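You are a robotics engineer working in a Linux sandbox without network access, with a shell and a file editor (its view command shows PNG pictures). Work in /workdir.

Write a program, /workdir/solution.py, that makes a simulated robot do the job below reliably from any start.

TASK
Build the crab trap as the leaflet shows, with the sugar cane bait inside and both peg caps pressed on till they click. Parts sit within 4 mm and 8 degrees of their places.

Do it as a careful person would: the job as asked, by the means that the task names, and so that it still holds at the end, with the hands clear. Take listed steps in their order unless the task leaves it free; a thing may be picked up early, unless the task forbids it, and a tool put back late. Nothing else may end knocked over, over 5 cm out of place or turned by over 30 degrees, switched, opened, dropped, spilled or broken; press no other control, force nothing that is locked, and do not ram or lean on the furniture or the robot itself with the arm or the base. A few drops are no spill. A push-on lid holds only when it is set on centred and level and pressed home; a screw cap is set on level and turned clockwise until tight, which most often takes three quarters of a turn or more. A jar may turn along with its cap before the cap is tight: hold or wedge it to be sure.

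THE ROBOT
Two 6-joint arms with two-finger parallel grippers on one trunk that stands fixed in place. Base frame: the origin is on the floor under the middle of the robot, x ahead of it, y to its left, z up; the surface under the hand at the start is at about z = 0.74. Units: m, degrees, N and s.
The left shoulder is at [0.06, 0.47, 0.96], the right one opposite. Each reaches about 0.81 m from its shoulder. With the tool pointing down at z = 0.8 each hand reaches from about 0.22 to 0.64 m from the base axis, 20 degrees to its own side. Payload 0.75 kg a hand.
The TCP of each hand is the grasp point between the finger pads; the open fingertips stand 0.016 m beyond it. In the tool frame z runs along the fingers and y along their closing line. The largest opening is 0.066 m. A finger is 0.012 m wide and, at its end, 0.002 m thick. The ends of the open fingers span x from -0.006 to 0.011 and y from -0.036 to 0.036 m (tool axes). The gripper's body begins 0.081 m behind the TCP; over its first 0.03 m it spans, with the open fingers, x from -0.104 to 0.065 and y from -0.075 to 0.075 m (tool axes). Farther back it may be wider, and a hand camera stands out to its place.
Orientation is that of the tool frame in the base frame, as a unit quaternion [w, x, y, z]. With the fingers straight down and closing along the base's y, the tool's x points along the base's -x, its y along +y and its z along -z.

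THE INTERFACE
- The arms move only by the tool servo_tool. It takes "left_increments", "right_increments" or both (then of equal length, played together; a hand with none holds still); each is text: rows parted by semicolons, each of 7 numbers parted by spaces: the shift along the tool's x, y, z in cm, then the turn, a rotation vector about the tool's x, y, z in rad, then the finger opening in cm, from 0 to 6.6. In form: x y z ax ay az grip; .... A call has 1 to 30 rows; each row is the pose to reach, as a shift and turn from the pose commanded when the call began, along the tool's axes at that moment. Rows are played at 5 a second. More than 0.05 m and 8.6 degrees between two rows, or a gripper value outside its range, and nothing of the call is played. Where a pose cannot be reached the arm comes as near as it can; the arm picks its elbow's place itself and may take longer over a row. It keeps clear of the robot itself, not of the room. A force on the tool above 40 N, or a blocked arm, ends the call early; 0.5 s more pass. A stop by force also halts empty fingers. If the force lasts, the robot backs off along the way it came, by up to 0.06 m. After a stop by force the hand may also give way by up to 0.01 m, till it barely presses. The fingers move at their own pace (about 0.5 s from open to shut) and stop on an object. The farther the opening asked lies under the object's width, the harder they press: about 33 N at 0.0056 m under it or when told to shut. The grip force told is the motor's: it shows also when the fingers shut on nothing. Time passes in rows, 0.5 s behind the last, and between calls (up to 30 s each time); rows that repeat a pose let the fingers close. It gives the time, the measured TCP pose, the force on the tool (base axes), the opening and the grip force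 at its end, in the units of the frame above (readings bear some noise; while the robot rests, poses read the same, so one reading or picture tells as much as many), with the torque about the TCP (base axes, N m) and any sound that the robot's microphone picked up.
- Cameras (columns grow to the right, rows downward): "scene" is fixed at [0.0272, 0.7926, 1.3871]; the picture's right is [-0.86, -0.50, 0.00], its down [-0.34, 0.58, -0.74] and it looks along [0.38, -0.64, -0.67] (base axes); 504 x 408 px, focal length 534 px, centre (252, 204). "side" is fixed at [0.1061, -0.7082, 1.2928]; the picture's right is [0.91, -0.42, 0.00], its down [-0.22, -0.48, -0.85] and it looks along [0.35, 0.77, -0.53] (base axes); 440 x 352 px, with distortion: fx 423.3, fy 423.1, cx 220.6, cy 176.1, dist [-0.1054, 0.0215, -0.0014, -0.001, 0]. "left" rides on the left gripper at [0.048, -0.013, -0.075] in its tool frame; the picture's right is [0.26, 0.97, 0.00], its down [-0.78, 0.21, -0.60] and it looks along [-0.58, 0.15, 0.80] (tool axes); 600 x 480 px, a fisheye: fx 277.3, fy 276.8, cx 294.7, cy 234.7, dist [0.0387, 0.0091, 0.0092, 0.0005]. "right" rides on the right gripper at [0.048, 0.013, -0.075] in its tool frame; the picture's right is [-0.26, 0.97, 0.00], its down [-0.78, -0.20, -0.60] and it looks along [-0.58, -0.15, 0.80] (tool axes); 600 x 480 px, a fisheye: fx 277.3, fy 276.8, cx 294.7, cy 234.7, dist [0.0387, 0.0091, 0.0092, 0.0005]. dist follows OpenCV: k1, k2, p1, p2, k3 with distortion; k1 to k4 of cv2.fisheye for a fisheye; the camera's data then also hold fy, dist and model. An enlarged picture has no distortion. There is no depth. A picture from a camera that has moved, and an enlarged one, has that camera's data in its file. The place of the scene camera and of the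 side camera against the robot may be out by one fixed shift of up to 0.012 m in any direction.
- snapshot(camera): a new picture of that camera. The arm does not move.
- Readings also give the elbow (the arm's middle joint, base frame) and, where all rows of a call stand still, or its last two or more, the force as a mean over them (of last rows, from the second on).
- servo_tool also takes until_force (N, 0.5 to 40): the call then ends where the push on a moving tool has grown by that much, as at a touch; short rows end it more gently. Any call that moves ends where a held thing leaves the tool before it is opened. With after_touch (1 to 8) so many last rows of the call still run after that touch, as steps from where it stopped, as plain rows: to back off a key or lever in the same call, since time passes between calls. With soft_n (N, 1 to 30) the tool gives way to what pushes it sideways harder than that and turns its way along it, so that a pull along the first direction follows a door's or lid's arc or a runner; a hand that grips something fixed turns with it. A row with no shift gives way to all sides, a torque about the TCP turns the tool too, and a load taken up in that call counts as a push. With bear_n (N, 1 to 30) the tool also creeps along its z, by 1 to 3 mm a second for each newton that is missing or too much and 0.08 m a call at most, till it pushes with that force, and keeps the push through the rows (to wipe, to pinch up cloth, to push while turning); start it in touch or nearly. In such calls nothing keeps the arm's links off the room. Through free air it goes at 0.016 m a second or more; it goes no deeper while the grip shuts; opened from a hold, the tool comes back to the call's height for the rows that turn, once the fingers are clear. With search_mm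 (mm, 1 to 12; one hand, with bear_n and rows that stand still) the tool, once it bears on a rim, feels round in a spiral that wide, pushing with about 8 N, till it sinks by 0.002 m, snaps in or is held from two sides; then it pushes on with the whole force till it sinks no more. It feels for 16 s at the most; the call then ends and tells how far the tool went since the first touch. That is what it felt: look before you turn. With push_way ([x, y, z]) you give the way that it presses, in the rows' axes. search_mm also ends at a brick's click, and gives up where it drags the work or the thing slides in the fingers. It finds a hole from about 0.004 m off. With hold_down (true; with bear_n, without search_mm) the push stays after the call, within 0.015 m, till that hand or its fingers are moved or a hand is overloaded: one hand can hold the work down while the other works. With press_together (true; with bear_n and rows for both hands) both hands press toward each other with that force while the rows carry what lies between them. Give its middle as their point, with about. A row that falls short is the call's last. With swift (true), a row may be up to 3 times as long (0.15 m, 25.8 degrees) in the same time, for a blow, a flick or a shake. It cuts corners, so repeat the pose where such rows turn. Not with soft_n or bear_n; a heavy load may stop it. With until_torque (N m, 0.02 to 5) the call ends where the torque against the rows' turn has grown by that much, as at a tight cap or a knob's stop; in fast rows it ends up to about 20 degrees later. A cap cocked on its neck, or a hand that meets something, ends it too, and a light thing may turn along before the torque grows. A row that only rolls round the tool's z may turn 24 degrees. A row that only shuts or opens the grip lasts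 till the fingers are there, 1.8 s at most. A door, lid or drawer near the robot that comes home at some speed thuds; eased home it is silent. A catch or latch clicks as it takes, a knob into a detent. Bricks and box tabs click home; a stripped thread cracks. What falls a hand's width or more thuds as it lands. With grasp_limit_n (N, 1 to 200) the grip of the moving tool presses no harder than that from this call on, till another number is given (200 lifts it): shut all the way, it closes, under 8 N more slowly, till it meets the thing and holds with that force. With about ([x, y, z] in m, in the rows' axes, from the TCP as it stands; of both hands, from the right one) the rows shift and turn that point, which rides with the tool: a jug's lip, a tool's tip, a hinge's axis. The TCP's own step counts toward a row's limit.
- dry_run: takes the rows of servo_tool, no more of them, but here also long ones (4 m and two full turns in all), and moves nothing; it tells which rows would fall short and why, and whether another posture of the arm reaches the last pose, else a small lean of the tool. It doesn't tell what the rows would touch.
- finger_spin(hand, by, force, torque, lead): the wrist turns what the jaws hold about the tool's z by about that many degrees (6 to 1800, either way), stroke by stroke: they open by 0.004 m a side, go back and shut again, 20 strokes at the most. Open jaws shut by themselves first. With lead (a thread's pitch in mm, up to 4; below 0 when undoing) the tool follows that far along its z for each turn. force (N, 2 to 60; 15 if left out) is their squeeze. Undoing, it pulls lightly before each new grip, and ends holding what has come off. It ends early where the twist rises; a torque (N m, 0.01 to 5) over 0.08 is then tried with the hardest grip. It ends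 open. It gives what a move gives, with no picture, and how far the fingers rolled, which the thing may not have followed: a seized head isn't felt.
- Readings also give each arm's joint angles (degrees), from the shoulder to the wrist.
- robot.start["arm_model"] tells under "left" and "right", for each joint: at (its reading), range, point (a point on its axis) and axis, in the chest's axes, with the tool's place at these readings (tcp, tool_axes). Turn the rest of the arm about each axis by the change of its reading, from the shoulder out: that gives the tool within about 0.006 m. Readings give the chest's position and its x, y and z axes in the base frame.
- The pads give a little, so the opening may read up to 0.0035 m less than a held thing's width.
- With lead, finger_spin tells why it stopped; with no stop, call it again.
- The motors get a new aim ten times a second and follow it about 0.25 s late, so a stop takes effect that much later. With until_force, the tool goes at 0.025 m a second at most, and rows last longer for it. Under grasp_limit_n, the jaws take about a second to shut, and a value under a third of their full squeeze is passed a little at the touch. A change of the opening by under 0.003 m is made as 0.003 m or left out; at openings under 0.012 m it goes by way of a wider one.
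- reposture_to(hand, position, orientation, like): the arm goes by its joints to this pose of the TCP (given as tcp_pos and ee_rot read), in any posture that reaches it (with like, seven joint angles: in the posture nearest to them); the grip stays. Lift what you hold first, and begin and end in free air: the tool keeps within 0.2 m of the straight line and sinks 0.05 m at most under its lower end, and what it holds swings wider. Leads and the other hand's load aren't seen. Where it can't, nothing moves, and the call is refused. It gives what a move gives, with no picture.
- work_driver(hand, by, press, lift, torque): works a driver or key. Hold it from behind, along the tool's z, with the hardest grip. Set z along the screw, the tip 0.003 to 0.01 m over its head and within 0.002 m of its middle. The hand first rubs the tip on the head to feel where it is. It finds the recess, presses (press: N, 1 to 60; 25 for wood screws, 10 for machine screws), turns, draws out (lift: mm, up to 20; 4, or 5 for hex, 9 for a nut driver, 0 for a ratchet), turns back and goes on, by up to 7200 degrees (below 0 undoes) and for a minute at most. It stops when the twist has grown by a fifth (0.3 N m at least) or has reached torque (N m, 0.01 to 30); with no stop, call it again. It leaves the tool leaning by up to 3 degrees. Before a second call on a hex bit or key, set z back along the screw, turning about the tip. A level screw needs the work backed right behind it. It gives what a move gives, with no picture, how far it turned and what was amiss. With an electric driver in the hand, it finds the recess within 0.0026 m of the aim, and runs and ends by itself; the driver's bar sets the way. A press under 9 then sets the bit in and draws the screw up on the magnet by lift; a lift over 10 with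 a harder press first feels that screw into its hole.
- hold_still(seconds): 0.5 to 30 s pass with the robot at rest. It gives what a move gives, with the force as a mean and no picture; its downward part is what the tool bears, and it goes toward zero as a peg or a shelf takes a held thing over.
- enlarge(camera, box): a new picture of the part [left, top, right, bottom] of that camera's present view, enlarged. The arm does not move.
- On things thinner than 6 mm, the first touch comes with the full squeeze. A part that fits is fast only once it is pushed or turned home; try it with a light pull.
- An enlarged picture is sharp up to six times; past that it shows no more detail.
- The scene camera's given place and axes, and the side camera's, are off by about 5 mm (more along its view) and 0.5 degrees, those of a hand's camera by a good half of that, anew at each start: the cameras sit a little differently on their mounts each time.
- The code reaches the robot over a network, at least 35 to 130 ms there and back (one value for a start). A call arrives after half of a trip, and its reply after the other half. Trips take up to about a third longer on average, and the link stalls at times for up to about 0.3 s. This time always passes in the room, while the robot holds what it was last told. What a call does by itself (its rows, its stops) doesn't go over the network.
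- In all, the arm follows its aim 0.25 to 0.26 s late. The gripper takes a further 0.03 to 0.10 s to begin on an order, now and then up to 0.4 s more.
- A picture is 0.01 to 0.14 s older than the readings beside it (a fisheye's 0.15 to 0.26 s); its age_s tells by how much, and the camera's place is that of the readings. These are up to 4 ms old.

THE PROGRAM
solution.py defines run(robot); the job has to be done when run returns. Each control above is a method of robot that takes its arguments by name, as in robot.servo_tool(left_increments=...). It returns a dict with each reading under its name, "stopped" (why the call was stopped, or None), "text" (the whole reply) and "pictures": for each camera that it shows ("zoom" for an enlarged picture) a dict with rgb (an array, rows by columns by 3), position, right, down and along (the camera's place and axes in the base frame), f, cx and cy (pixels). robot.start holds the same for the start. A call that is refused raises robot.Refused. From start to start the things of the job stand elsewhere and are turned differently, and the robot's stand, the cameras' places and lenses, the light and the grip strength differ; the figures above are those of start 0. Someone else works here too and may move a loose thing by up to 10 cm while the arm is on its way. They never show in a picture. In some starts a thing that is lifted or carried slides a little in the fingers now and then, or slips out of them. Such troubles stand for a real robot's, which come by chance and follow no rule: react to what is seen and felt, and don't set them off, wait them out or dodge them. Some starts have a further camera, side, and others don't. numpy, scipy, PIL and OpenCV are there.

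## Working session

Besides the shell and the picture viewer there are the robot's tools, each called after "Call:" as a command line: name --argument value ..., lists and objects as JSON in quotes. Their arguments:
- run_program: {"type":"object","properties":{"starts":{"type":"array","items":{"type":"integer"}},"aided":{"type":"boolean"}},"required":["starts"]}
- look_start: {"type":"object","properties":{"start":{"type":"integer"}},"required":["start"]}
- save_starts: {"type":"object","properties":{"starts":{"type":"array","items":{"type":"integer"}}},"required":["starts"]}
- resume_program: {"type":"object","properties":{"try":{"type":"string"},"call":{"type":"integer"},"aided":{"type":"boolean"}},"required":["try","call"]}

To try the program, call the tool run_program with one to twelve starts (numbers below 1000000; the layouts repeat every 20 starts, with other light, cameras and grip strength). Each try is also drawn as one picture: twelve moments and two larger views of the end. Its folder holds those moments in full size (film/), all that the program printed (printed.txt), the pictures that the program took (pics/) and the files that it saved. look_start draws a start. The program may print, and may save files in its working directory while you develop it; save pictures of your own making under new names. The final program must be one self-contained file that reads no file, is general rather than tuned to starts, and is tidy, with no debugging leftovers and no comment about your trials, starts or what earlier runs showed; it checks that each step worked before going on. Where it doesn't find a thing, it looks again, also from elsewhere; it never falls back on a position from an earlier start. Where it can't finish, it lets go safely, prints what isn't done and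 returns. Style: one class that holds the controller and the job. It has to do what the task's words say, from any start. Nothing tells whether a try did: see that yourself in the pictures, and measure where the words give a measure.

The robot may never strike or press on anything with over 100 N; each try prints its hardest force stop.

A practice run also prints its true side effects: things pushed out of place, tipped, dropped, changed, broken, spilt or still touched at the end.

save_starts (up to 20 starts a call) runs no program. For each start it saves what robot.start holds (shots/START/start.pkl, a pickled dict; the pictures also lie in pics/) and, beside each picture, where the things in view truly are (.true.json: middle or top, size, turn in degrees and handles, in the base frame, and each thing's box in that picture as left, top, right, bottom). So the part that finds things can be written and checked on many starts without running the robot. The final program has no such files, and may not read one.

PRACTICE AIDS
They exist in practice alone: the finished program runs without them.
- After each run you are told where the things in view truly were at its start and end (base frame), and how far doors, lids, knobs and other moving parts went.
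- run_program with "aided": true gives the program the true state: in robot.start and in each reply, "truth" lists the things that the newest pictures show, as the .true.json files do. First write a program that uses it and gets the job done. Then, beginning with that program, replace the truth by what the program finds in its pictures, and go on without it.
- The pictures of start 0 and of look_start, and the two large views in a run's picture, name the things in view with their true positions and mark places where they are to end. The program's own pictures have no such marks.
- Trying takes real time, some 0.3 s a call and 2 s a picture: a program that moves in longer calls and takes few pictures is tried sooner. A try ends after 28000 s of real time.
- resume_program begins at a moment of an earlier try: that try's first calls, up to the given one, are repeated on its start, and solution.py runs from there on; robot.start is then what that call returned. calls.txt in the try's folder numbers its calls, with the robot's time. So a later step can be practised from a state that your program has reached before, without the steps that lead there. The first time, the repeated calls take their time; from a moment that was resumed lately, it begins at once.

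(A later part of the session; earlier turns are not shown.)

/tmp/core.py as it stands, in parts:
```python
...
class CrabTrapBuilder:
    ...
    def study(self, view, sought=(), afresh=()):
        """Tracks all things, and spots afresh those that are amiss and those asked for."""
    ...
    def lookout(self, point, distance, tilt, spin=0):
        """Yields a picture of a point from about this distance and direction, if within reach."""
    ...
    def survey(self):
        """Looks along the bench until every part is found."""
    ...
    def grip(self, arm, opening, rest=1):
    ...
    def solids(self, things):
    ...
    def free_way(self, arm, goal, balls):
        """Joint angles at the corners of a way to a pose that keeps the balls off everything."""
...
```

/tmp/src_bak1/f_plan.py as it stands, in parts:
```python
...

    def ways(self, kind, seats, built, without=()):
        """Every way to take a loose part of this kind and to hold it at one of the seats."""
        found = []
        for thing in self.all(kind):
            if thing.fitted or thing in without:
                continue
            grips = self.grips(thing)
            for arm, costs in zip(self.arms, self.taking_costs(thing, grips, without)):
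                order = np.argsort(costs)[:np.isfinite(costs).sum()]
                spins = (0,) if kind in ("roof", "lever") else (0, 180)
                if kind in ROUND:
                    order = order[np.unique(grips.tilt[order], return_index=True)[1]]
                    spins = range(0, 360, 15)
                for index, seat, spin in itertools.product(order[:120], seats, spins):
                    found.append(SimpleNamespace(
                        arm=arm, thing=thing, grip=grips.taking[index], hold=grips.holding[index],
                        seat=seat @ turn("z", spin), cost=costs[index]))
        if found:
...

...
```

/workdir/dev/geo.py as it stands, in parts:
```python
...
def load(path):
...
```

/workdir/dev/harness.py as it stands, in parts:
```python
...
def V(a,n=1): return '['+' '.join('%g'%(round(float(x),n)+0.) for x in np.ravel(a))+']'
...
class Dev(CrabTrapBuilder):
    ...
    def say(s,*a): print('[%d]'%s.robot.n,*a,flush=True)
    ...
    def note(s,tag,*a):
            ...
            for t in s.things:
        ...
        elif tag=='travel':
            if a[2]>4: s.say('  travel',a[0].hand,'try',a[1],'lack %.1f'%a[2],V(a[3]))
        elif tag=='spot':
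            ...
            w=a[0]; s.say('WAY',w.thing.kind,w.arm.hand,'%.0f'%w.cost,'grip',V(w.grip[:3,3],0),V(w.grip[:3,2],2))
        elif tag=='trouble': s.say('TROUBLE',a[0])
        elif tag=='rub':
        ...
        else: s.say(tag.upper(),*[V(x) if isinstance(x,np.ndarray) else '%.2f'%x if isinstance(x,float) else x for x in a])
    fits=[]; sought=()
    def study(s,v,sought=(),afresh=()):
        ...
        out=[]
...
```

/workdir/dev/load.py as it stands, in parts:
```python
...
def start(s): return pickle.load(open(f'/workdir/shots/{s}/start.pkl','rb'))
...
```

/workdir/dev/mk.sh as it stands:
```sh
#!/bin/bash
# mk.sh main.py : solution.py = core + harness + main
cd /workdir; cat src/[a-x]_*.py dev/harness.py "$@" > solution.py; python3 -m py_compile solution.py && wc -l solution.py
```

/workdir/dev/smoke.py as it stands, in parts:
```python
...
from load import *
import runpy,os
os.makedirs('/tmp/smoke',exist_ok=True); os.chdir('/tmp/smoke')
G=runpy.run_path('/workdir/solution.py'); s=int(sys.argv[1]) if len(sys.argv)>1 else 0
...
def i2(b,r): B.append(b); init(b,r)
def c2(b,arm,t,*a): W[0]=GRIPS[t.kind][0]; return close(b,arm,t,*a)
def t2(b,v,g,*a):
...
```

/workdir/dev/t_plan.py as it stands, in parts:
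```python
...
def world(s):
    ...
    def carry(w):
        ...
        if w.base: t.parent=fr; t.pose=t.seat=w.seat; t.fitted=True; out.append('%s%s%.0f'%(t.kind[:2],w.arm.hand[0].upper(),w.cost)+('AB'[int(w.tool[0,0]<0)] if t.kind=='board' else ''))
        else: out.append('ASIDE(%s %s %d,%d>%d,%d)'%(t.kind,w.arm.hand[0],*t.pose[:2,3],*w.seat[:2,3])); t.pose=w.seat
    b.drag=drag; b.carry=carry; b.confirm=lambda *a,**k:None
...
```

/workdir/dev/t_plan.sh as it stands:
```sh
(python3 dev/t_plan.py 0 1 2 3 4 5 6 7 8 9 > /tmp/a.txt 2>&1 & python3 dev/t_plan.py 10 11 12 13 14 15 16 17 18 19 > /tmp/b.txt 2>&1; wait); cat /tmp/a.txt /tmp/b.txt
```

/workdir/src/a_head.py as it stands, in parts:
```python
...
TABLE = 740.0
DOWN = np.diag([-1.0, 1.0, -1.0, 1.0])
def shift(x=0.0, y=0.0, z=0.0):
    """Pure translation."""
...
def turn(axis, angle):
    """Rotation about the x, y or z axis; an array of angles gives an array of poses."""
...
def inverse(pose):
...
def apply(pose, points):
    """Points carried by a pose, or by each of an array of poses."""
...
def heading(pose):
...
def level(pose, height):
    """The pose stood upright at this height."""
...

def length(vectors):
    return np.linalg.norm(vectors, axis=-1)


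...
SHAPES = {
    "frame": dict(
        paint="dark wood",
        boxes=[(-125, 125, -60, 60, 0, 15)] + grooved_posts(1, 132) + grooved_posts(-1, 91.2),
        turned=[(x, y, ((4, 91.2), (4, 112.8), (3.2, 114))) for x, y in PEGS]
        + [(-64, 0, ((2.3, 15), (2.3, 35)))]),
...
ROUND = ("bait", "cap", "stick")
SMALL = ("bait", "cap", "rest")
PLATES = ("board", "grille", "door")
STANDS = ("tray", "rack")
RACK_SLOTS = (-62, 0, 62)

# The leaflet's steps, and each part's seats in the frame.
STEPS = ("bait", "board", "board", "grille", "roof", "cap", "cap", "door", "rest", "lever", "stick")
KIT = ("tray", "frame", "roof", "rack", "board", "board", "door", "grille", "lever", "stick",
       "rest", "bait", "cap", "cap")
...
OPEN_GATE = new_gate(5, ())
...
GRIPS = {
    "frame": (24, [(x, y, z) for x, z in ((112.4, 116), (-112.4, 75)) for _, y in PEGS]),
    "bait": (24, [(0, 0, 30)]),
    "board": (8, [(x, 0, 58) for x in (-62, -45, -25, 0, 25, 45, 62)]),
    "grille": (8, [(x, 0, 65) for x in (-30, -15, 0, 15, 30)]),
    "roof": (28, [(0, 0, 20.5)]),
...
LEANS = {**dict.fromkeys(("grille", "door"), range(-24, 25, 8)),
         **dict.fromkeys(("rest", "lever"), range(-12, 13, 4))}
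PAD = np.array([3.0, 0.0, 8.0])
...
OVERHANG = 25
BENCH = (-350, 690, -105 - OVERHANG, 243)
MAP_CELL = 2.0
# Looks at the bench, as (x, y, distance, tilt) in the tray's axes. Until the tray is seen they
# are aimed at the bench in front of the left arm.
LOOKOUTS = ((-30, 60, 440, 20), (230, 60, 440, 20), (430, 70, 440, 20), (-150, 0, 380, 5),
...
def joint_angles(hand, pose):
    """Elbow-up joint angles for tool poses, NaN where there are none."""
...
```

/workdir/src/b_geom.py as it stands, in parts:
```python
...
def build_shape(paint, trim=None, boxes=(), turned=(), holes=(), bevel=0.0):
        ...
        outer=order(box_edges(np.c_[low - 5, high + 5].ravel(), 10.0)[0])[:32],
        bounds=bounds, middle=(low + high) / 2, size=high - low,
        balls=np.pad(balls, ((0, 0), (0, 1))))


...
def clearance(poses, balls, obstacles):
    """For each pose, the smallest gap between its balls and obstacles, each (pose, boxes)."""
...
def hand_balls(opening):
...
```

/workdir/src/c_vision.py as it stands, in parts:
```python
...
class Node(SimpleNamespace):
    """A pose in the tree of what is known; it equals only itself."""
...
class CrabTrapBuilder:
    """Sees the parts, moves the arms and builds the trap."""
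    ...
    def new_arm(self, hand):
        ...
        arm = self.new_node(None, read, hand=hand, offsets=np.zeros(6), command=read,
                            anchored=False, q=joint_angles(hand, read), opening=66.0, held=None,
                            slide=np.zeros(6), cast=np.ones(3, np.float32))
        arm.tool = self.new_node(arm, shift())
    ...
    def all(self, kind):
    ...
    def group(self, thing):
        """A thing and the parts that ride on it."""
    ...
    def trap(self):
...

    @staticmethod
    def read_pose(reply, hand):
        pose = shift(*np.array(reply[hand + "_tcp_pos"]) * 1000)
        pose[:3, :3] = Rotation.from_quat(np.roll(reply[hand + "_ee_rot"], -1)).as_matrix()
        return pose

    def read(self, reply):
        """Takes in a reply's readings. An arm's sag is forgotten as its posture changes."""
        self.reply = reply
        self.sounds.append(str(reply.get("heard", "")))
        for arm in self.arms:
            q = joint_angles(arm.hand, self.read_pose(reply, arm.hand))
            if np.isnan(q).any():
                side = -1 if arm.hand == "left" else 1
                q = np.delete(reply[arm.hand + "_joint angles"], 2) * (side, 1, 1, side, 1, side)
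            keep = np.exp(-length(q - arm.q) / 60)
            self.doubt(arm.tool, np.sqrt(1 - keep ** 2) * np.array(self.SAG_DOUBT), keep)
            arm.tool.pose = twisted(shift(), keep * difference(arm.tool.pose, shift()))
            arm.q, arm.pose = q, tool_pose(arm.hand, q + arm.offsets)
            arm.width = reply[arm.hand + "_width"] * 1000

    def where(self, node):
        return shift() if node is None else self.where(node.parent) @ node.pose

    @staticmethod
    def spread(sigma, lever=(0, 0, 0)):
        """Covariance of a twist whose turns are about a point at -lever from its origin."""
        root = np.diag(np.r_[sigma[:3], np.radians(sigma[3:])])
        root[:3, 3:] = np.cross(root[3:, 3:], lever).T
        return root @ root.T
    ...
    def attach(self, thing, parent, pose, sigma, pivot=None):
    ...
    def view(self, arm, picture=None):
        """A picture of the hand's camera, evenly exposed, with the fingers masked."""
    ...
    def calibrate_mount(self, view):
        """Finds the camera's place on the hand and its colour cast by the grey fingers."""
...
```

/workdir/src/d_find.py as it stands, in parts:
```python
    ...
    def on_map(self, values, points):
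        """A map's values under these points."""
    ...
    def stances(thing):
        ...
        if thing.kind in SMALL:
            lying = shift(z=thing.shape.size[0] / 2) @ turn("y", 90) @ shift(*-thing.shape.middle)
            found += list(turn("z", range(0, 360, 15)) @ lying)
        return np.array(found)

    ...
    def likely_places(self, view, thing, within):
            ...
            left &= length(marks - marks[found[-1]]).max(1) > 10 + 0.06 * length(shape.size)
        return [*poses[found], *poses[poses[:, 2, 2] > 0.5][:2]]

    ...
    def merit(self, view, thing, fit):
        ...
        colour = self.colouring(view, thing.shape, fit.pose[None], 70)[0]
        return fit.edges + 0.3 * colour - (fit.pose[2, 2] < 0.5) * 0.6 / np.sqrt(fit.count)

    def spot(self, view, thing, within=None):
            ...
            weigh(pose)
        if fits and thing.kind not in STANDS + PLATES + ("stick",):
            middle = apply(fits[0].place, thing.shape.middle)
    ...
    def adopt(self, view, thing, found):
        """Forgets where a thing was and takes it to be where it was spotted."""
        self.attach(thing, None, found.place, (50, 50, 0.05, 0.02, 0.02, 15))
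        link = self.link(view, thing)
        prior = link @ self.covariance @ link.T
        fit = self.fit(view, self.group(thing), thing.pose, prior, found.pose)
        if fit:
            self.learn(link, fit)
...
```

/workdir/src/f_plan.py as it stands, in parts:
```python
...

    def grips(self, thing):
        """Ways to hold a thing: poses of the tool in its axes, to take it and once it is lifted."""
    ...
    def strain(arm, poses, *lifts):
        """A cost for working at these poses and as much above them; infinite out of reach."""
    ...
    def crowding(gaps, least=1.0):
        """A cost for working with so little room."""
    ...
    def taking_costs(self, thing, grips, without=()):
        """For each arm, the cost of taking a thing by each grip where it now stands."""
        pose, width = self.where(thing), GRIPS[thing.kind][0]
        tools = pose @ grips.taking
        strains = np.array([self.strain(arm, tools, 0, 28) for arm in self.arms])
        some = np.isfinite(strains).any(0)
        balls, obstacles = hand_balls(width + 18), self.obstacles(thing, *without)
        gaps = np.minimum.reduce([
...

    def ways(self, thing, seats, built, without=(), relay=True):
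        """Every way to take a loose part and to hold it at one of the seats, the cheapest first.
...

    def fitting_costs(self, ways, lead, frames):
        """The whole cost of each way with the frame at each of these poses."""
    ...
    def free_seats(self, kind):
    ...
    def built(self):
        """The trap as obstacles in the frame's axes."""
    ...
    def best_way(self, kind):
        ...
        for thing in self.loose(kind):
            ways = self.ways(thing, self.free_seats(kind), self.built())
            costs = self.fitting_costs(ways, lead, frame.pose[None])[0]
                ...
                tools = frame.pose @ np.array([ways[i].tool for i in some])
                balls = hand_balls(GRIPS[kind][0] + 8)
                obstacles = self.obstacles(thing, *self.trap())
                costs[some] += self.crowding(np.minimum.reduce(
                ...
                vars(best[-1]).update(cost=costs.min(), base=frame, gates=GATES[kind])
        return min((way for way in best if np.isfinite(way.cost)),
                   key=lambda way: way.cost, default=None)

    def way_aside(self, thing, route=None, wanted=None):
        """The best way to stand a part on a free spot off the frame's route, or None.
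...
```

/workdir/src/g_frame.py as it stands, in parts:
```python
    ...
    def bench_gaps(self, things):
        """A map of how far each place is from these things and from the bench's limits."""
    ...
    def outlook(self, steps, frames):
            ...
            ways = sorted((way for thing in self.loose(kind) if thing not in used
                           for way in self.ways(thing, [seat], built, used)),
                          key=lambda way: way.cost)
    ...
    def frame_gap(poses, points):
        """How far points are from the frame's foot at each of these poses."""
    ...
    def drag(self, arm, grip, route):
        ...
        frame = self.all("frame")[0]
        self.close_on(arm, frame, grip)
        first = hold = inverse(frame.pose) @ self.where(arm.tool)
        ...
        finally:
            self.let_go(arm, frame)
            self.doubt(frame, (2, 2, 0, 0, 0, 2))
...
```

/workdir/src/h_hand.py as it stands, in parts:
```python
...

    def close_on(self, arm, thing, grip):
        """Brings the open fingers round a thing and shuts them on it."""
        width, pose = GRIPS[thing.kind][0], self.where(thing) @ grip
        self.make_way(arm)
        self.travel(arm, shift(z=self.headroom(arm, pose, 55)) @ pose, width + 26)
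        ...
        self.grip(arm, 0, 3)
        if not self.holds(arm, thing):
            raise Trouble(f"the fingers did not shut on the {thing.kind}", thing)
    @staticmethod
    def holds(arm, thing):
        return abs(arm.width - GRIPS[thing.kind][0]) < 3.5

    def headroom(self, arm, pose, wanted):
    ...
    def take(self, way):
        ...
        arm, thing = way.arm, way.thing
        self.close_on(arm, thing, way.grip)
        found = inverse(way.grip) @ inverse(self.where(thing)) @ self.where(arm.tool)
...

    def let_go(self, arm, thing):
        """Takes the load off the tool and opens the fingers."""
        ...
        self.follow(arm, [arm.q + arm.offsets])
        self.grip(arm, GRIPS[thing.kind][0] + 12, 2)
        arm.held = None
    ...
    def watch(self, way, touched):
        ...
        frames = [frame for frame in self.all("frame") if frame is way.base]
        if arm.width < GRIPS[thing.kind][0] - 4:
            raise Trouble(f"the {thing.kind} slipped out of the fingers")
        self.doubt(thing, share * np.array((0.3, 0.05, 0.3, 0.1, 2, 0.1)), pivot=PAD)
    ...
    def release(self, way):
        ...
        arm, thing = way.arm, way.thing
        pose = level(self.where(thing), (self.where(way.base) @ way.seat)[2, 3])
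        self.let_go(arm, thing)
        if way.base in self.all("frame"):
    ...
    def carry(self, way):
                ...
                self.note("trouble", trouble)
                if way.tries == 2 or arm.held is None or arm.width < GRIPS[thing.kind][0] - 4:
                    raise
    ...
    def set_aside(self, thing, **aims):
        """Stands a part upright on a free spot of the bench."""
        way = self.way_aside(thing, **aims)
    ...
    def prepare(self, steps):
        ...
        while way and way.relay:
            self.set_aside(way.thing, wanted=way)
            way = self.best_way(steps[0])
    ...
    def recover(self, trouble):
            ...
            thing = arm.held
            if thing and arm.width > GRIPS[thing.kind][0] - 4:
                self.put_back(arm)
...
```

```bash
cd /workdir; python3 - <<'E'
p='src/a_head.py'; s=open(p).read()
s=s.replace('''RACK_SLOTS = (-62, 0, 62)
''','''RACK_SLOTS = (-62, 0, 62)
# The turns about its own upright that leave a part looking the same.
ALIKE = {**dict.fromkeys(SHAPES, (0,)), **dict.fromkeys(PLATES + ("rest",), (0, 180)),
         **dict.fromkeys(ROUND, range(0, 360, 15))}
''')
s=s.replace('''def length(vectors):''','''def lies(pose):
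    return pose[..., 2, 2] < 0.5


def length(vectors):''')
open(p,'w').write(s)

p='src/b_geom.py'; s=open(p).read()
s=s.replace('''        bounds=bounds, middle=(low + high) / 2, size=high - low,
''','''        bounds=bounds, middle=(low + high) / 2, size=high - low,
        lying=shift(z=high[0]) @ turn("y", 90) @ shift(z=-high[2] / 2),
''')
open(p,'w').write(s)

p='src/d_find.py'; s=open(p).read()
s=s.replace('''            lying = shift(z=thing.shape.size[0] / 2) @ turn("y", 90) @ shift(*-thing.shape.middle)
            found += list(turn("z", range(0, 360, 15)) @ lying)
''','''            found += list(turn("z", range(0, 360, 15)) @ thing.shape.lying)
''')
s=s.replace("poses[poses[:, 2, 2] > 0.5][:2]","poses[~lies(poses)][:2]").replace("(fit.pose[2, 2] < 0.5) * 0.6","lies(fit.pose) * 0.6")
s=s.replace('''        if fits and thing.kind not in STANDS + PLATES + ("stick",):''','''        if fits and (thing.kind in ("frame", "roof", "lever") or lies(fits[0].place)):''')
s=s.replace('''        self.attach(thing, None, found.place, (50, 50, 0.05, 0.02, 0.02, 15))
        link = self.link(view, thing)
        prior = link @ self.covariance @ link.T
        fit = self.fit(view, self.group(thing), thing.pose, prior, found.pose)
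''','''        spins = turn("z", (0,) if lies(found.place) else ALIKE[thing.kind])
        spin = spins[((found.place @ spins) * thing.pose)[:, :3, :3].sum((1, 2)).argmax()]
        self.attach(thing, None, found.place @ spin, (50, 50, 0.05, 0.02, 0.02, 15))
        link = self.link(view, thing)
        prior = link @ self.covariance @ link.T
        fit = self.fit(view, self.group(thing), thing.pose, prior, found.pose @ spin)
''')
open(p,'w').write(s)

p='src/f_plan.py'; s=open(p).read()
a=s.index("    def grips("); b=s.index("    @staticmethod\n    def strain(")
s=s[:a]+'''    @staticmethod
    def grips(thing):
        """Ways to hold a thing: poses of the tool in its axes, to take it and once it is lifted."""
        kind = thing.kind
        spins = range(0, 360, 90 if kind == "frame" else 15 if kind in ROUND else 180)
        tilts = range(-45, 46, 15 if kind in ROUND else 5)
        x, y, z, spin, tilt, lean = np.array([
            (*place, *angles) for place in GRIPS[kind][1]
            for angles in itertools.product(spins, tilts, LEANS.get(kind, (0,)))], float).T
        base, finger = turn("z", spin) @ DOWN, turn("y", tilt) @ shift(*-PAD)
        base[:, :3, 3] = np.c_[x, y, z]
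        cost = ((tilt + 5) / 18) ** 2 + (lean / 5) ** 2
        if kind == "board":
            cost += ((tilt - x * np.cos(np.radians(spin)) - 58) / 35) ** 2
        elif kind != "frame":
            cost += (x / 20) ** 2 + abs(z - z[0]) / 3 / (10 if kind == "door" else 1)
        return SimpleNamespace(taking=base @ turn("x", lean) @ finger, holding=base @ finger,
                               tilt=tilt, cost=cost, width=GRIPS[kind][0], spins=ALIKE[kind])

    @staticmethod
    def lying_grips(thing, by_ends):
        """Ways to hold a lying part from above, which serve only to lay it down elsewhere."""
        spin, tilt = np.mgrid[90 * by_ends:360:180, -30:31:10].reshape(2, -1)
        poses = (inverse(thing.shape.lying) @ shift(z=thing.shape.size[0] / 2 + 1) @ turn("z", spin)
                 @ DOWN @ turn("y", tilt) @ shift(*-PAD))
        return SimpleNamespace(taking=poses, holding=poses, tilt=tilt, cost=(tilt / 18) ** 2,
                               width=thing.shape.size[1 + by_ends], spins=(0,))

'''+s[b:]
s=s.replace('''        pose, width = self.where(thing), GRIPS[thing.kind][0]
        tools = pose @ grips.taking
''','''        tools = self.where(thing) @ grips.taking
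''').replace("hand_balls(width + 18), self.obstacles(thing, *without)","hand_balls(grips.width + 18), self.obstacles(thing, *without)")
a=s.index("    def ways("); b=s.index("    def fitting_costs(")
s=s[:a]+'''    def ways(self, thing, grips, seats, built, without=(), relay=True):
        """Every way to take a loose part and to hold it at one of the seats, the cheapest first.

        With relay, a part that lies or is hard to take may first be stood somewhere better.
        """
        kind, found = thing.kind, []
        direct = self.taking_costs(thing, grips, without)
        relay = relay and kind in SMALL + ("lever",) and thing.relays < 6
        if relay and lies(thing.pose):
            direct[:], detour = np.inf, 9
        else:
            detour = 8 + direct.min() / 4 if relay else np.inf
        for arm, own in zip(self.arms, direct):
            costs = np.minimum(own, grips.cost + detour)
            order = np.argsort(costs)[:np.isfinite(costs).sum()]
            if len(grips.spins) > 2:
                order = order[np.unique(grips.tilt[order], return_index=True)[1]]
            for index, seat, spin in itertools.product(order[:120], seats, turn("z", grips.spins)):
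                found.append(SimpleNamespace(
                    arm=arm, thing=thing, grip=grips.taking[index], hold=grips.holding[index],
                    width=grips.width, seat=seat @ spin, cost=costs[index],
                    relay=costs[index] < own[index]))
        if found:
            tools = np.array([way.seat @ way.hold for way in found])
            room = self.crowding(clearance(tools, hand_balls(grips.width + 8), built))
            for way, tool, extra in zip(found, tools, room):
                way.tool = tool
                way.cost += extra + 0.7 * (kind == "board" and tool[0, 0] < 0)
        return sorted((way for way in found if np.isfinite(way.cost)), key=lambda way: way.cost)

'''+s[b:]
s=s.replace("ways = self.ways(thing, self.free_seats(kind), self.built())","ways = self.ways(thing, self.grips(thing), self.free_seats(kind), self.built())")
a=s.index("    def way_aside(")
s=s[:a]+'''    def free_spots(self, thing, stance, route):
        """Poses on the bench where a part has room, off the frame's route, and their costs."""
        x, y, spin = np.mgrid[BENCH[0]:BENCH[1]:15, BENCH[2] + OVERHANG + 35:BENCH[3]:15,
                              0:360:30].reshape(3, -1)
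        spots = turn("z", spin)
        spots[:, :3, 3] = apply(level(self.all("tray")[0].pose, TABLE), np.c_[x, y, 0 * x])
        long, wide = abs(stance[:2, :3]) @ thing.shape.size / 2
        foot = np.linspace((-1, 0, 0), (1, 0, 0), 9) * (long - wide)
        gaps = self.bench_gaps(other for other in self.things if other is not thing)
        room = self.on_map(gaps, apply(spots, foot)).min(1) - wide
        if route is not None:
            room = np.minimum(room, self.frame_gap(route, spots[:, :3, 3]).min(0) - 25)
        costs = 6 * np.exp(-room / 20) + length(spots[:, :2, 3] - thing.pose[:2, 3]) / 150
        return spots[room > 12] @ stance, costs[room > 12]

    def way_to_spot(self, thing, grips, stance, route, wanted):
        """The best way to put a part on a free spot, or None.

        Where wanted names arms and a grip, the spot suits taking the part again by these.
        """
        spots, costs = self.free_spots(thing, stance, route)
        obstacles = self.obstacles(thing)
        if wanted:
            arms, tools = wanted[0], spots @ wanted[1]
            costs += np.min([self.strain(arm, tools, 0, 45) for arm in arms], axis=0)
            costs += self.crowding(
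                clearance(tools, hand_balls(GRIPS[thing.kind][0] + 18), obstacles), 5.0)
        holds = turn("z", grips.spins[::3])[:, None] @ spots[:0]
        reach = np.full(len(spots), np.inf)
        for arm, own in zip(self.arms, self.taking_costs(thing, grips)):
            holds = turn("z", grips.spins[::3]) @ grips.holding[own.argmin()]
            reach = np.minimum(reach, self.strain(arm, spots[:, None] @ holds, 0).min(1) + own.min())
        order = np.argsort(costs + np.minimum(reach, 50))[:min(40, np.isfinite(costs).sum())]
        ways = self.ways(thing, grips, spots[order], obstacles, relay=False)
        if not ways:
            return None
        places = np.array([way.seat[:2, 3] for way in ways])
        totals = (self.fitting_costs(ways, 30, shift()[None])[0]
                  + costs[order][length(places[:, None] - spots[order, :2, 3]).argmin(1)])
        best = ways[totals.argmin()]
        vars(best).update(base=None, gates=[OPEN_GATE])
        return best if np.isfinite(totals.min()) else None

    def way_aside(self, thing, route=None, wanted=None):
        """The best way to stand a part on a free spot, else to lay it where it can be stood up."""
        way = self.way_to_spot(thing, self.grips(thing), shift(), route, wanted)
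        slanted = shift(*GRIPS[thing.kind][1][0]) @ DOWN @ turn("y", -45) @ shift(*-PAD)
        for by_ends in (0, 1) if lies(thing.pose) and thing.kind in ROUND else (0,) * lies(thing.pose):
            way = way or self.way_to_spot(thing, self.lying_grips(thing, by_ends),
                                          thing.shape.lying, route, (self.arms, slanted))
        return way
'''
s=s.replace('''        holds = turn("z", grips.spins[::3])[:, None] @ spots[:0]
''','')
s=s.replace('''        for by_ends in (0, 1) if lies(thing.pose) and thing.kind in ROUND else (0,) * lies(thing.pose):
            way = way or self.way_to_spot(thing, self.lying_grips(thing, by_ends),
                                          thing.shape.lying, route, (self.arms, slanted))
''','''        for by_ends in range(1 + (thing.kind in ROUND)):
            if way is None and lies(thing.pose):
                way = self.way_to_spot(thing, self.lying_grips(thing, by_ends),
                                       thing.shape.lying, route, (self.arms, slanted))
''')
s=s.replace("balls = hand_balls(GRIPS[kind][0] + 8)\n                obstacles = self.obstacles(thing, *self.trap())","balls = hand_balls(ways[0].width + 8)\n                obstacles = self.obstacles(thing, *self.trap())")
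open(p,'w').write(s)

p='src/g_frame.py'; s=open(p).read()
s=s.replace("for way in self.ways(thing, [seat], built, used)),","for way in self.ways(thing, self.grips(thing), [seat], built, used)),")
s=s.replace("self.close_on(arm, frame, grip)",'self.close_on(arm, frame, grip, GRIPS["frame"][0])').replace("self.let_go(arm, frame)","self.let_go(arm)")
open(p,'w').write(s)

p='src/c_vision.py'; s=open(p).read()
s=s.replace("opening=66.0, held=None,\n                            slide=np.zeros(6),","opening=66.0, held=None,\n                            span=0.0, slide=np.zeros(6),")
open(p,'w').write(s)

p='src/h_hand.py'; s=open(p).read()
s=s.replace('''    def close_on(self, arm, thing, grip):
        """Brings the open fingers round a thing and shuts them on it."""
        width, pose = GRIPS[thing.kind][0], self.where(thing) @ grip
''','''    def close_on(self, arm, thing, grip, width):
        """Brings the open fingers round a thing and shuts them on it."""
        arm.span, pose = width, self.where(thing) @ grip
''')
s=s.replace("        if not self.holds(arm, thing):","        if abs(arm.width - width) > 3.5:")
s=s.replace('''    def holds(arm, thing):
        return abs(arm.width - GRIPS[thing.kind][0]) < 3.5
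''','''    def holds(arm):
        return arm.held is not None and arm.width > arm.span - 4
''')
s=s.replace("self.close_on(arm, thing, way.grip)","self.close_on(arm, thing, way.grip, way.width)")
s=s.replace("def let_go(self, arm, thing):","def let_go(self, arm):").replace("self.grip(arm, GRIPS[thing.kind][0] + 12, 2)","self.grip(arm, arm.span + 12, 2)").replace("self.let_go(arm, thing)","self.let_go(arm)")
s=s.replace("        if arm.width < GRIPS[thing.kind][0] - 4:\n","        if not self.holds(arm):\n")
s=s.replace("if way.tries == 2 or arm.held is None or arm.width < GRIPS[thing.kind][0] - 4:","if way.tries == 2 or not self.holds(arm):")
s=s.replace("            if thing and arm.width > GRIPS[thing.kind][0] - 4:","            if self.holds(arm):")
s=s.replace('''        pose = level(self.where(thing), (self.where(way.base) @ way.seat)[2, 3])
''','''        pose = self.where(way.base) @ way.seat
        pose[:2, 3] = self.where(thing)[:2, 3]
''')
s=s.replace("self.set_aside(way.thing, wanted=way)","self.set_aside(way.thing, wanted=([way.arm], way.grip))")
s=s.replace('"""Stands a part upright on a free spot of the bench."""','"""Puts a part on a free spot of the bench."""')
open(p,'w').write(s)

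p='dev/harness.py'; s=open(p).read()
s=s.replace("            if a[2]>4: s.say(","            if a[2]>10: s.freeze('travel',goal=s.lastgoal,hand=a[0].hand)\n            if a[2]>4: s.say(")
s=s.replace("        elif tag=='trouble': s.say('TROUBLE',a[0])","        elif tag=='trouble': s.say('TROUBLE',a[0]); s.freeze('trouble')")
s=s.replace("    fits=[]; sought=()","""    def free_way(s,arm,goal,balls):
        s.lastgoal=goal; return super().free_way(arm,goal,balls)
    def freeze(s,tag,**kw):
        import sys,types
        m=sys.modules.setdefault('core',types.ModuleType('core')); m.Node=Node; Node.__module__='core'
        pickle.dump(({k:v for k,v in vars(s).items() if k not in('robot','reply')},kw),open('%s_%04d.pkl'%(tag,s.robot.n),'wb'))
    def prepare(s,steps):
        s.freeze('step',steps=list(steps)); return super().prepare(steps)
    fits=[]; sought=()""")
open(p,'w').write(s)
p='dev/load.py'; s=open(p).read()
s+='''def thaw(f):
    d,kw=pickle.load(open(f,'rb')); b=CrabTrapBuilder.__new__(CrabTrapBuilder); vars(b).update(d); return b,kw
'''
open(p,'w').write(s)
p='dev/smoke.py'; s=open(p).read()
s=s.replace("W[0]=GRIPS[t.kind][0]; return","W[0]=a[1]; return").replace("import runpy,os","import runpy,os\ndel sys.modules['core']")
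open(p,'w').write(s)
p='dev/t_plan.py'; s=open(p).read()
s=s.replace("out.append('ASIDE(%s %s %d,%d>%d,%d)'%(t.kind,w.arm.hand[0],*t.pose[:2,3],*w.seat[:2,3]))","out.append('%s(%s %s %d,%d>%d,%d w%d c%.0f)'%('LAY' if lies(w.seat) else 'ASIDE',t.kind,w.arm.hand[0],*t.pose[:2,3],*w.seat[:2,3],w.width,w.cost))")
open(p,'w').write(s)
E
grep -n "GRIPS\[" src/*.py | cut -c1-140; grep -n '"door": (8\|"lever": (12' src/a_head.py; (LY=180 python3 dev/t_plan.py 1 8 2 > /tmp/b.txt 2>&1 &) ; python3 dev/t_plan.py 1 8 3 13; cat /tmp/b.txt
```

```text
src/f_plan.py:10:            (*place, *angles) for place in GRIPS[kind][1]
src/f_plan.py:20:                               tilt=tilt, cost=cost, width=GRIPS[kind][0], spins=ALIKE[kind])
src/f_plan.py:154:                clearance(tools, hand_balls(GRIPS[thing.kind][0] + 18), obstacles), 5.0)
src/f_plan.py:173:        slanted = shift(*GRIPS[thing.kind][1][0]) @ DOWN @ turn("y", -45) @ shift(*-PAD)
src/g_frame.py:131:        self.close_on(arm, frame, grip, GRIPS["frame"][0])
237:    "door": (8, [(x, 0, z) for x in (-25, 0, 25) for z in (100, 114)]),
239:    "lever": (12, [(x, 0, z) for x in (8, 25) for z in (11, 12.5)]),
1 2s !!! there is no free spot for the bait
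8 8s baL1 DRAG(l26 510,146,-84>330,-10,92 L0.5) DRAG(r4 330,-10,92>330,-46,92 L0.4) boR1B boR2B grR6 roL2 caL6 !!! there is no free spot for the cap
3 11s baL1 DRAG(l12 377,99,-81>329,15,7 L0.5) boR2B boR2B grR1 roL2 caL3 caL3 DRAG(l6 329,15,7>341,63,-33 L1.1) doR4 reL2 leL3 stL2
13 7s baL2 DRAG(r9 382,40,58>322,-20,-6 L0.6) boR2A boR2B grR1 roL2 caL4 caL4 doR4 reL7 leL2 stL3
1 2s !!! there is no free spot for the bait
8 9s baL1 DRAG(l26 510,146,-84>330,-10,92 L0.5) DRAG(r4 330,-10,92>330,-46,92 L0.4) boR1B boR2B grR6 roL2 caL6 !!! there is no free spot for the cap
2 10s baL2 ASIDE(cap l 393,132>360,177 w21 c3) DRAG(r16 561,34,-94>393,-14,-94 L0.4) boR1A boR1A DRAG(l13 393,-14,-94>453,22,-14 L0.9) grR6 roL2 caL3 caL3 doR9 reL2 leL4 stL3
```

```bash
cd /workdir; sed -i 's|cost += (x / 20) \*\* 2 + abs(z - z\[0\]) / 3 / (10 if kind == "door" else 1)|cost += (x / 20) ** 2 + 0.5 * (z != z[0])|' src/f_plan.py; sed -i 's/for z in (100, 114)/for z in (114, 100)/' src/a_head.py; cat > /tmp/d3.py <<'E'
import sys; sys.path.insert(0,'/workdir/dev')
from t_plan import *
for s,kind in ((1,'bait'),(8,'cap')):
    b=world(s)
    for t in b.all(kind):
        if not lies(t.pose): continue
        for e in (0,1):
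            g=b.lying_grips(t,e); tools=t.pose@g.taking; balls=hand_balls(g.width+18)
            names=['table']*1+['surr']*6+[x.kind for x in b.things if x is not t]
            gs=np.array([clearance(tools,balls,[o]) for o in b.obstacles(t)])
            print(s,e,g.width,b.taking_costs(t,g)[0].round(1),gs.min(0).round(1),[names[i] for i in gs.argmin(0)],clearance(tools,balls,b.solids([t])).round(1),b.strain(b.arms[0],tools,0,28).round(1))
E
python3 /tmp/d3.py
```

```text
1 0 24 [inf inf inf inf inf inf inf inf inf inf inf inf inf inf] [-11.1  -8.8  -6.6  -6.   -5.5  -5.3  -5.1  -4.8  -4.9  -5.4  -6.3 -11.8 -10.9 -11.2] ['stick', 'stick', 'tray', 'tray', 'tray', 'tray', 'tray', 'tray', 'tray', 'tray', 'tray', 'stick', 'stick', 'stick'] [8. 8. 8. 8. 8. 8. 8. 8. 8. 8. 8. 8. 8. 8.] [1.1 1.1 0.9 0.7 0.5 0.2 inf inf 0.7 0.3 0.1 0.1 0.  0. ]
1 1 40 [inf inf inf 2.2 2.3 inf inf inf 3.4 1.9 inf inf inf inf] [-14.   -9.1 -10.3   5.    4.6 -16.7 -41.1   4.2   4.3   4.6  -8.1 -11.8 -12.2  -9.5] ['stick', 'stick', 'stick', 'table', 'table', 'table', 'table', 'table', 'table', 'table', 'stick', 'stick', 'stick', 'stick'] [8. 8. 8. 8. 8. 8. 8. 8. 8. 8. 8. 8. 8. 8.] [1.2 1.1 1.  0.9 0.6 0.3 inf inf 0.7 0.2 0.1 0.  0.  0. ]
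8 0 20.8 [inf inf inf inf inf inf inf inf inf inf inf inf inf inf] [-5.4 -5.3 -5.  -4.6 -5.  -5.2 -5.2 -5.4 -5.3 -5.  -4.6 -5.  -5.2 -5.2] ['tray', 'tray', 'tray', 'tray', 'tray', 'tray', 'tray', 'tray', 'tray', 'tray', 'tray', 'tray', 'tray', 'tray'] [8. 8. 8. 8. 8. 8. 8. 8. 8. 8. 8. 8. 8. 8.] [inf inf  0.  0.  0.  0.  0. inf inf inf inf inf inf inf]
8 1 20.0 [5.5 3.8 2.6 2.  2.3 3.2 inf 5.5 3.9 2.7 2.1 2.4 3.3 4.9] [  2.6   2.7   3.    3.4   3.    2.8 -19.7   2.6   2.7   3.    3.4   3.    2.8   2.5] ['table', 'table', 'table', 'table', 'table', 'table', 'surr', 'table', 'table', 'table', 'table', 'table', 'table', 'tray'] [8. 8. 8. 8. 8. 8. 8. 8. 8. 8. 8. 8. 8. 8.] [0.8 0.6 0.5 0.3 0.2 0.1 0.1 0.8 0.7 0.6 0.4 0.3 0.2 0.1]
```

```bash
cd /workdir; cat > /tmp/d3.py <<'E'
import sys; sys.path.insert(0,'/workdir/dev')
from t_plan import *
b=world(1); t=b.all('bait')[0]; g=b.lying_grips(t,1)
spots,costs=b.free_spots(t,t.shape.lying,None); print(len(spots))
for tilt in (-45,45):
  sl=shift(0,0,30)@DOWN@turn('y',tilt)@shift(*-PAD); tools=spots@sl
  st=np.min([b.strain(a,tools,0,45) for a in b.arms],0); c=clearance(tools,hand_balls(42),b.obstacles(t))
  print(tilt,tools[0,:3,2],np.isfinite(st).sum(),np.percentile(c,[10,50,90,100]))
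E
python3 /tmp/d3.py
```

```text
3508
-45 [-0.71  0.   -0.71] 1766 [-53.27 -17.49   1.94   3.7 ]
45 [-0.71  0.    0.71] 0 [-173.2  -173.2  -103.31  -88.31]
```

```bash
cd /workdir; sed -i 's|hand_balls(GRIPS\[thing.kind\]\[0\] + 18), obstacles), 5.0)|hand_balls(GRIPS[thing.kind][0] + 24), obstacles))|' src/f_plan.py;  (LY=180 python3 dev/t_plan.py 1 8 > /tmp/b.txt 2>&1 &) ; python3 dev/t_plan.py 1 8 9; cat /tmp/b.txt
```

```text
1 11s LAY(bait l 286,303>260,347 w40 c3) LAY(bait l 260,347>260,322 w24 c3) ASIDE(bait l 260,322>275,-78 w24 c7) baR1 DRAG(l19 362,44,122>290,-64,-94 L0.6) boR1A boR2A grR2 roL2 caL3 caL3 doR4 reL1 leL2 stL3
8 22s baL1 DRAG(l26 510,146,-84>330,-10,92 L0.5) DRAG(r4 330,-10,92>330,-46,92 L0.4) boR1B boR2B grR6 roL2 caL6 LAY(cap l 424,558>535,542 w20 c4) LAY(cap l 535,542>535,542 w20 c4) LAY(cap l 535,542>535,542 w20 c4) LAY(cap l 535,542>535,542 w20 c4) LAY(cap l 535,542>535,542 w20 c4) LAY(cap l 535,542>535,542 w20 c4) caL9 doR6 reL1 leL2 stL5
9 8s baL2 ASIDE(cap r 266,-2>260,-108 w21 c3) DRAG(l11 430,98,177>334,26,121 L0.4) boR2A boR3B grR1 roL2 caR3 caL5 doR6 reL2 leL2 stL3
1 11s LAY(bait l 281,342>260,322 w40 c3) ASIDE(bait l 260,322>275,-78 w24 c7) baR1 DRAG(l19 362,44,122>290,-64,-94 L0.6) boR1A boR2A grR2 roL2 caL3 caL3 doR4 reL1 leL2 stL3
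8 22s baL1 DRAG(l26 510,146,-84>330,-10,92 L0.5) DRAG(r4 330,-10,92>330,-46,92 L0.4) boR1B boR2B grR6 roL2 caL6 LAY(cap l 443,561>540,433 w20 c4) LAY(cap l 540,433>540,418 w20 c4) LAY(cap l 540,418>540,418 w20 c4) LAY(cap l 540,418>540,418 w20 c4) LAY(cap l 540,418>540,418 w20 c4) LAY(cap l 540,418>540,418 w20 c4) caL9 doR6 reL1 leL2 stL5
```

```bash
cd /workdir; python3 - <<'E'
p='src/f_plan.py'; s=open(p).read()
a=s.index("        spots, costs = self.free_spots(thing, stance, route)"); b=s.index("    def way_aside(")
s=s[:a]+'''        spots, costs = self.free_spots(thing, stance, route)
        obstacles, found = self.obstacles(thing), []

        def handling(arm, grip, opening):
            tools = spots @ grip
            cost = self.strain(arm, tools, 0, 45)
            some = np.isfinite(cost + costs)
            cost[some] += self.crowding(clearance(tools[some], hand_balls(opening), obstacles))
            return cost

        if wanted:
            later = np.min([handling(arm, wanted[1], 50) for arm in wanted[0]], axis=0)
            if thing.kind in ROUND and not lies(stance):
                later = np.repeat(later.reshape(-1, len(SPOT_SPINS)).min(1), len(SPOT_SPINS))
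            costs += later
        for arm, own in zip(self.arms, self.taking_costs(thing, grips)):
            for index in np.argsort(own)[:min(8, np.isfinite(own).sum(), len(spots))]:
                totals = own[index] + costs + handling(arm, grips.holding[index], grips.width + 16)
                found.append(SimpleNamespace(
                    arm=arm, thing=thing, grip=grips.taking[index], hold=grips.holding[index],
                    width=grips.width, seat=spots[totals.argmin()], cost=totals.min(),
                    base=None, gates=[OPEN_GATE]))
        return self.cheapest(found)

'''+s[b:]
s=s.replace('''        x, y, spin = np.mgrid[BENCH[0]:BENCH[1]:15, BENCH[2] + OVERHANG + 35:BENCH[3]:15,
                              0:360:30].reshape(3, -1)
''','''        x, y, spin = np.array(list(itertools.product(
            range(*BENCH[:2], 15), range(BENCH[2] + OVERHANG + 35, BENCH[3], 15), SPOT_SPINS))).T
''')
s=s.replace('''        return min((way for way in best if np.isfinite(way.cost)),
                   key=lambda way: way.cost, default=None)
''','''        return self.cheapest(best)

    @staticmethod
    def cheapest(ways):
        return min((way for way in ways if np.isfinite(way.cost)),
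                   key=lambda way: way.cost, default=None)
''')
s=s.replace("built, without=(), relay=True):","built, without=()):").replace("With relay, a part that lies","A part that lies").replace("relay = relay and kind in SMALL","relay = kind in SMALL")
open(p,'w').write(s)
p='src/a_head.py'; s=open(p).read()
s=s.replace("MAP_CELL = 2.0\n","MAP_CELL = 2.0\nSPOT_SPINS = range(0, 360, 30)\n")
open(p,'w').write(s)
E
(LY=180 python3 dev/t_plan.py 1 8 19 > /tmp/b.txt 2>&1 &) ; python3 dev/t_plan.py 1 8 9 17; cat /tmp/b.txt
cat > dev/m8.py <<'E'
def main(b):
    for a in b.arms: b.calibrate_mount(b.view(a,b.robot.start['pictures'][a.hand]))
    b.survey(); b.freeze('surveyed')
    for t in b.things:
        if lies(t.pose):
            for d,tilt,spin in ((170,10,0),(170,35,0),(170,35,70),(170,35,-70),(170,-20,0),(250,30,0)):
                for v in b.lookout(apply(t.pose,t.shape.middle),d,tilt,spin):
                    b.study(v,[t],[t]); b.say('LYING',t.kind,V(t.pose[:3,2],2),V(apply(t.pose,t.shape.middle)),V(v.arm.pose[:3,2],2))
E
dev/mk.sh dev/m8.py
```

```text
1 9s LAY(bait l 286,303>260,347 w40 c7) LAY(bait l 260,347>260,322 w24 c6) ASIDE(bait l 260,322>275,-93 w24 c10) baR1 DRAG(l19 362,44,122>290,-64,-94 L0.6) boR1A boR2A grR2 roL2 caL3 caL3 doR4 reL1 leL2 stL3
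8 15s baL1 DRAG(l26 510,146,-84>330,-10,92 L0.5) DRAG(r4 330,-10,92>330,-46,92 L0.4) boR1B boR2B grR6 roL2 caL6 LAY(cap l 424,558>535,542 w20 c7) LAY(cap l 535,542>535,542 w20 c7) LAY(cap l 535,542>535,542 w20 c7) LAY(cap l 535,542>535,542 w20 c7) LAY(cap l 535,542>535,542 w20 c7) LAY(cap l 535,542>535,542 w20 c7) caL9 doR6 reL1 leL2 stL5
9 9s baL2 ASIDE(cap r 266,-2>260,-108 w21 c4) DRAG(l11 430,98,177>334,26,121 L0.4) boR2A boR3B grR1 roL2 caR3 caL5 doR6 reL2 leL2 stL3
17 8s baL1 ASIDE(cap l 335,191>260,227 w21 c4) DRAG(l14 436,81,-93>352,21,3 L0.5) boR2B boR3B grR1 roL2 caL3 caL3 doR6 reL1 leL2 stL2
1 9s LAY(bait l 281,342>260,322 w40 c6) ASIDE(bait l 260,322>275,-93 w24 c10) baR1 DRAG(l19 362,44,122>290,-64,-94 L0.6) boR1A boR2A grR2 roL2 caL3 caL3 doR4 reL1 leL2 stL3
8 14s baL1 DRAG(l26 510,146,-84>330,-10,92 L0.5) DRAG(r4 330,-10,92>330,-46,92 L0.4) boR1B boR2B grR6 roL2 caL6 LAY(cap l 443,561>535,542 w20 c7) LAY(cap l 535,542>535,542 w20 c7) LAY(cap l 535,542>535,542 w20 c7) LAY(cap l 535,542>535,542 w20 c7) LAY(cap l 535,542>535,542 w20 c7) LAY(cap l 535,542>535,542 w20 c7) caL9 doR6 reL1 leL2 stL5
19 15s baL1 ASIDE(rest l 306,116>255,152 w28 c2) DRAG(r12 418,103,85>334,19,5 L0.5) boR2B boR3B grR1 roL2 caL3 caL4 DRAG(r3 334,19,5>322,43,-3 L0.9) doR6 reL1 leL2 stL2
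2167 solution.py
```

```bash
cd /workdir; cat > /tmp/d3.py <<'E'
import sys; sys.path.insert(0,'/workdir/dev')
from t_plan import *
b=world(8); t=[c for c in b.all('cap') if lies(c.pose)][0]
w=b.way_aside(t); t.pose=w.seat; print(t.pose)
g=b.grips(t); own=b.taking_costs(t,g); i=own[0].argmin(); print(own.min(1),g.tilt[i],(t.pose@g.taking[i])[:3,:3])
spots,costs=b.free_spots(t,shift(),None)
tools=spots@g.holding[i]; st=b.strain(b.arms[0],tools,0,45); ok=np.isfinite(st); print(len(spots),ok.sum())
c=clearance(tools[ok],hand_balls(37),b.obstacles(t)); print(np.percentile(c,[10,50,90,100]))
print(spots[ok][:,:2,3].min(0),spots[ok][:,:2,3].max(0))
for k in np.argsort(-c)[:5]: print(spots[ok][k,:2,3],heading(spots[ok][k]),c[k],joint_angles('left',tools[ok][k]))
E
python3 /tmp/d3.py
```

```text
[[ -0.    1.   -0.  310. ]
 [ -0.   -0.   -1.  602. ]
 [ -1.    0.    0.  750.4]
 [  0.    0.    0.    1. ]]
[7.07  inf] -45.0 [[ 0.    1.    0.  ]
 [ 0.71 -0.    0.71]
 [ 0.71  0.   -0.71]]
4320 1287
[-14.87  -0.93   3.84   3.84]
[ 310. -173.] [595. 697.]
[310. 247.] 59.99999999999999 3.843145750507574 [ -62.98   38.58  109.85   40.35   66.36 -151.36]
[370.  52.] 0.0 3.843145750507574 [ -68.43   45.02   94.47   68.31   45.05 -121.41]
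[370.  52.] 29.999999999999996 3.843145750507574 [ -69.37   55.85   70.37   47.54   71.04 -122.68]
[370.  52.] -120.00000000000001 3.843145750507574 [-37.43  49.21  84.96 -57.69  56.06 120.99]
[385.  52.] 0.0 3.843145750507574 [ -66.67   45.73   92.84   68.34   44.32 -119.58]
```

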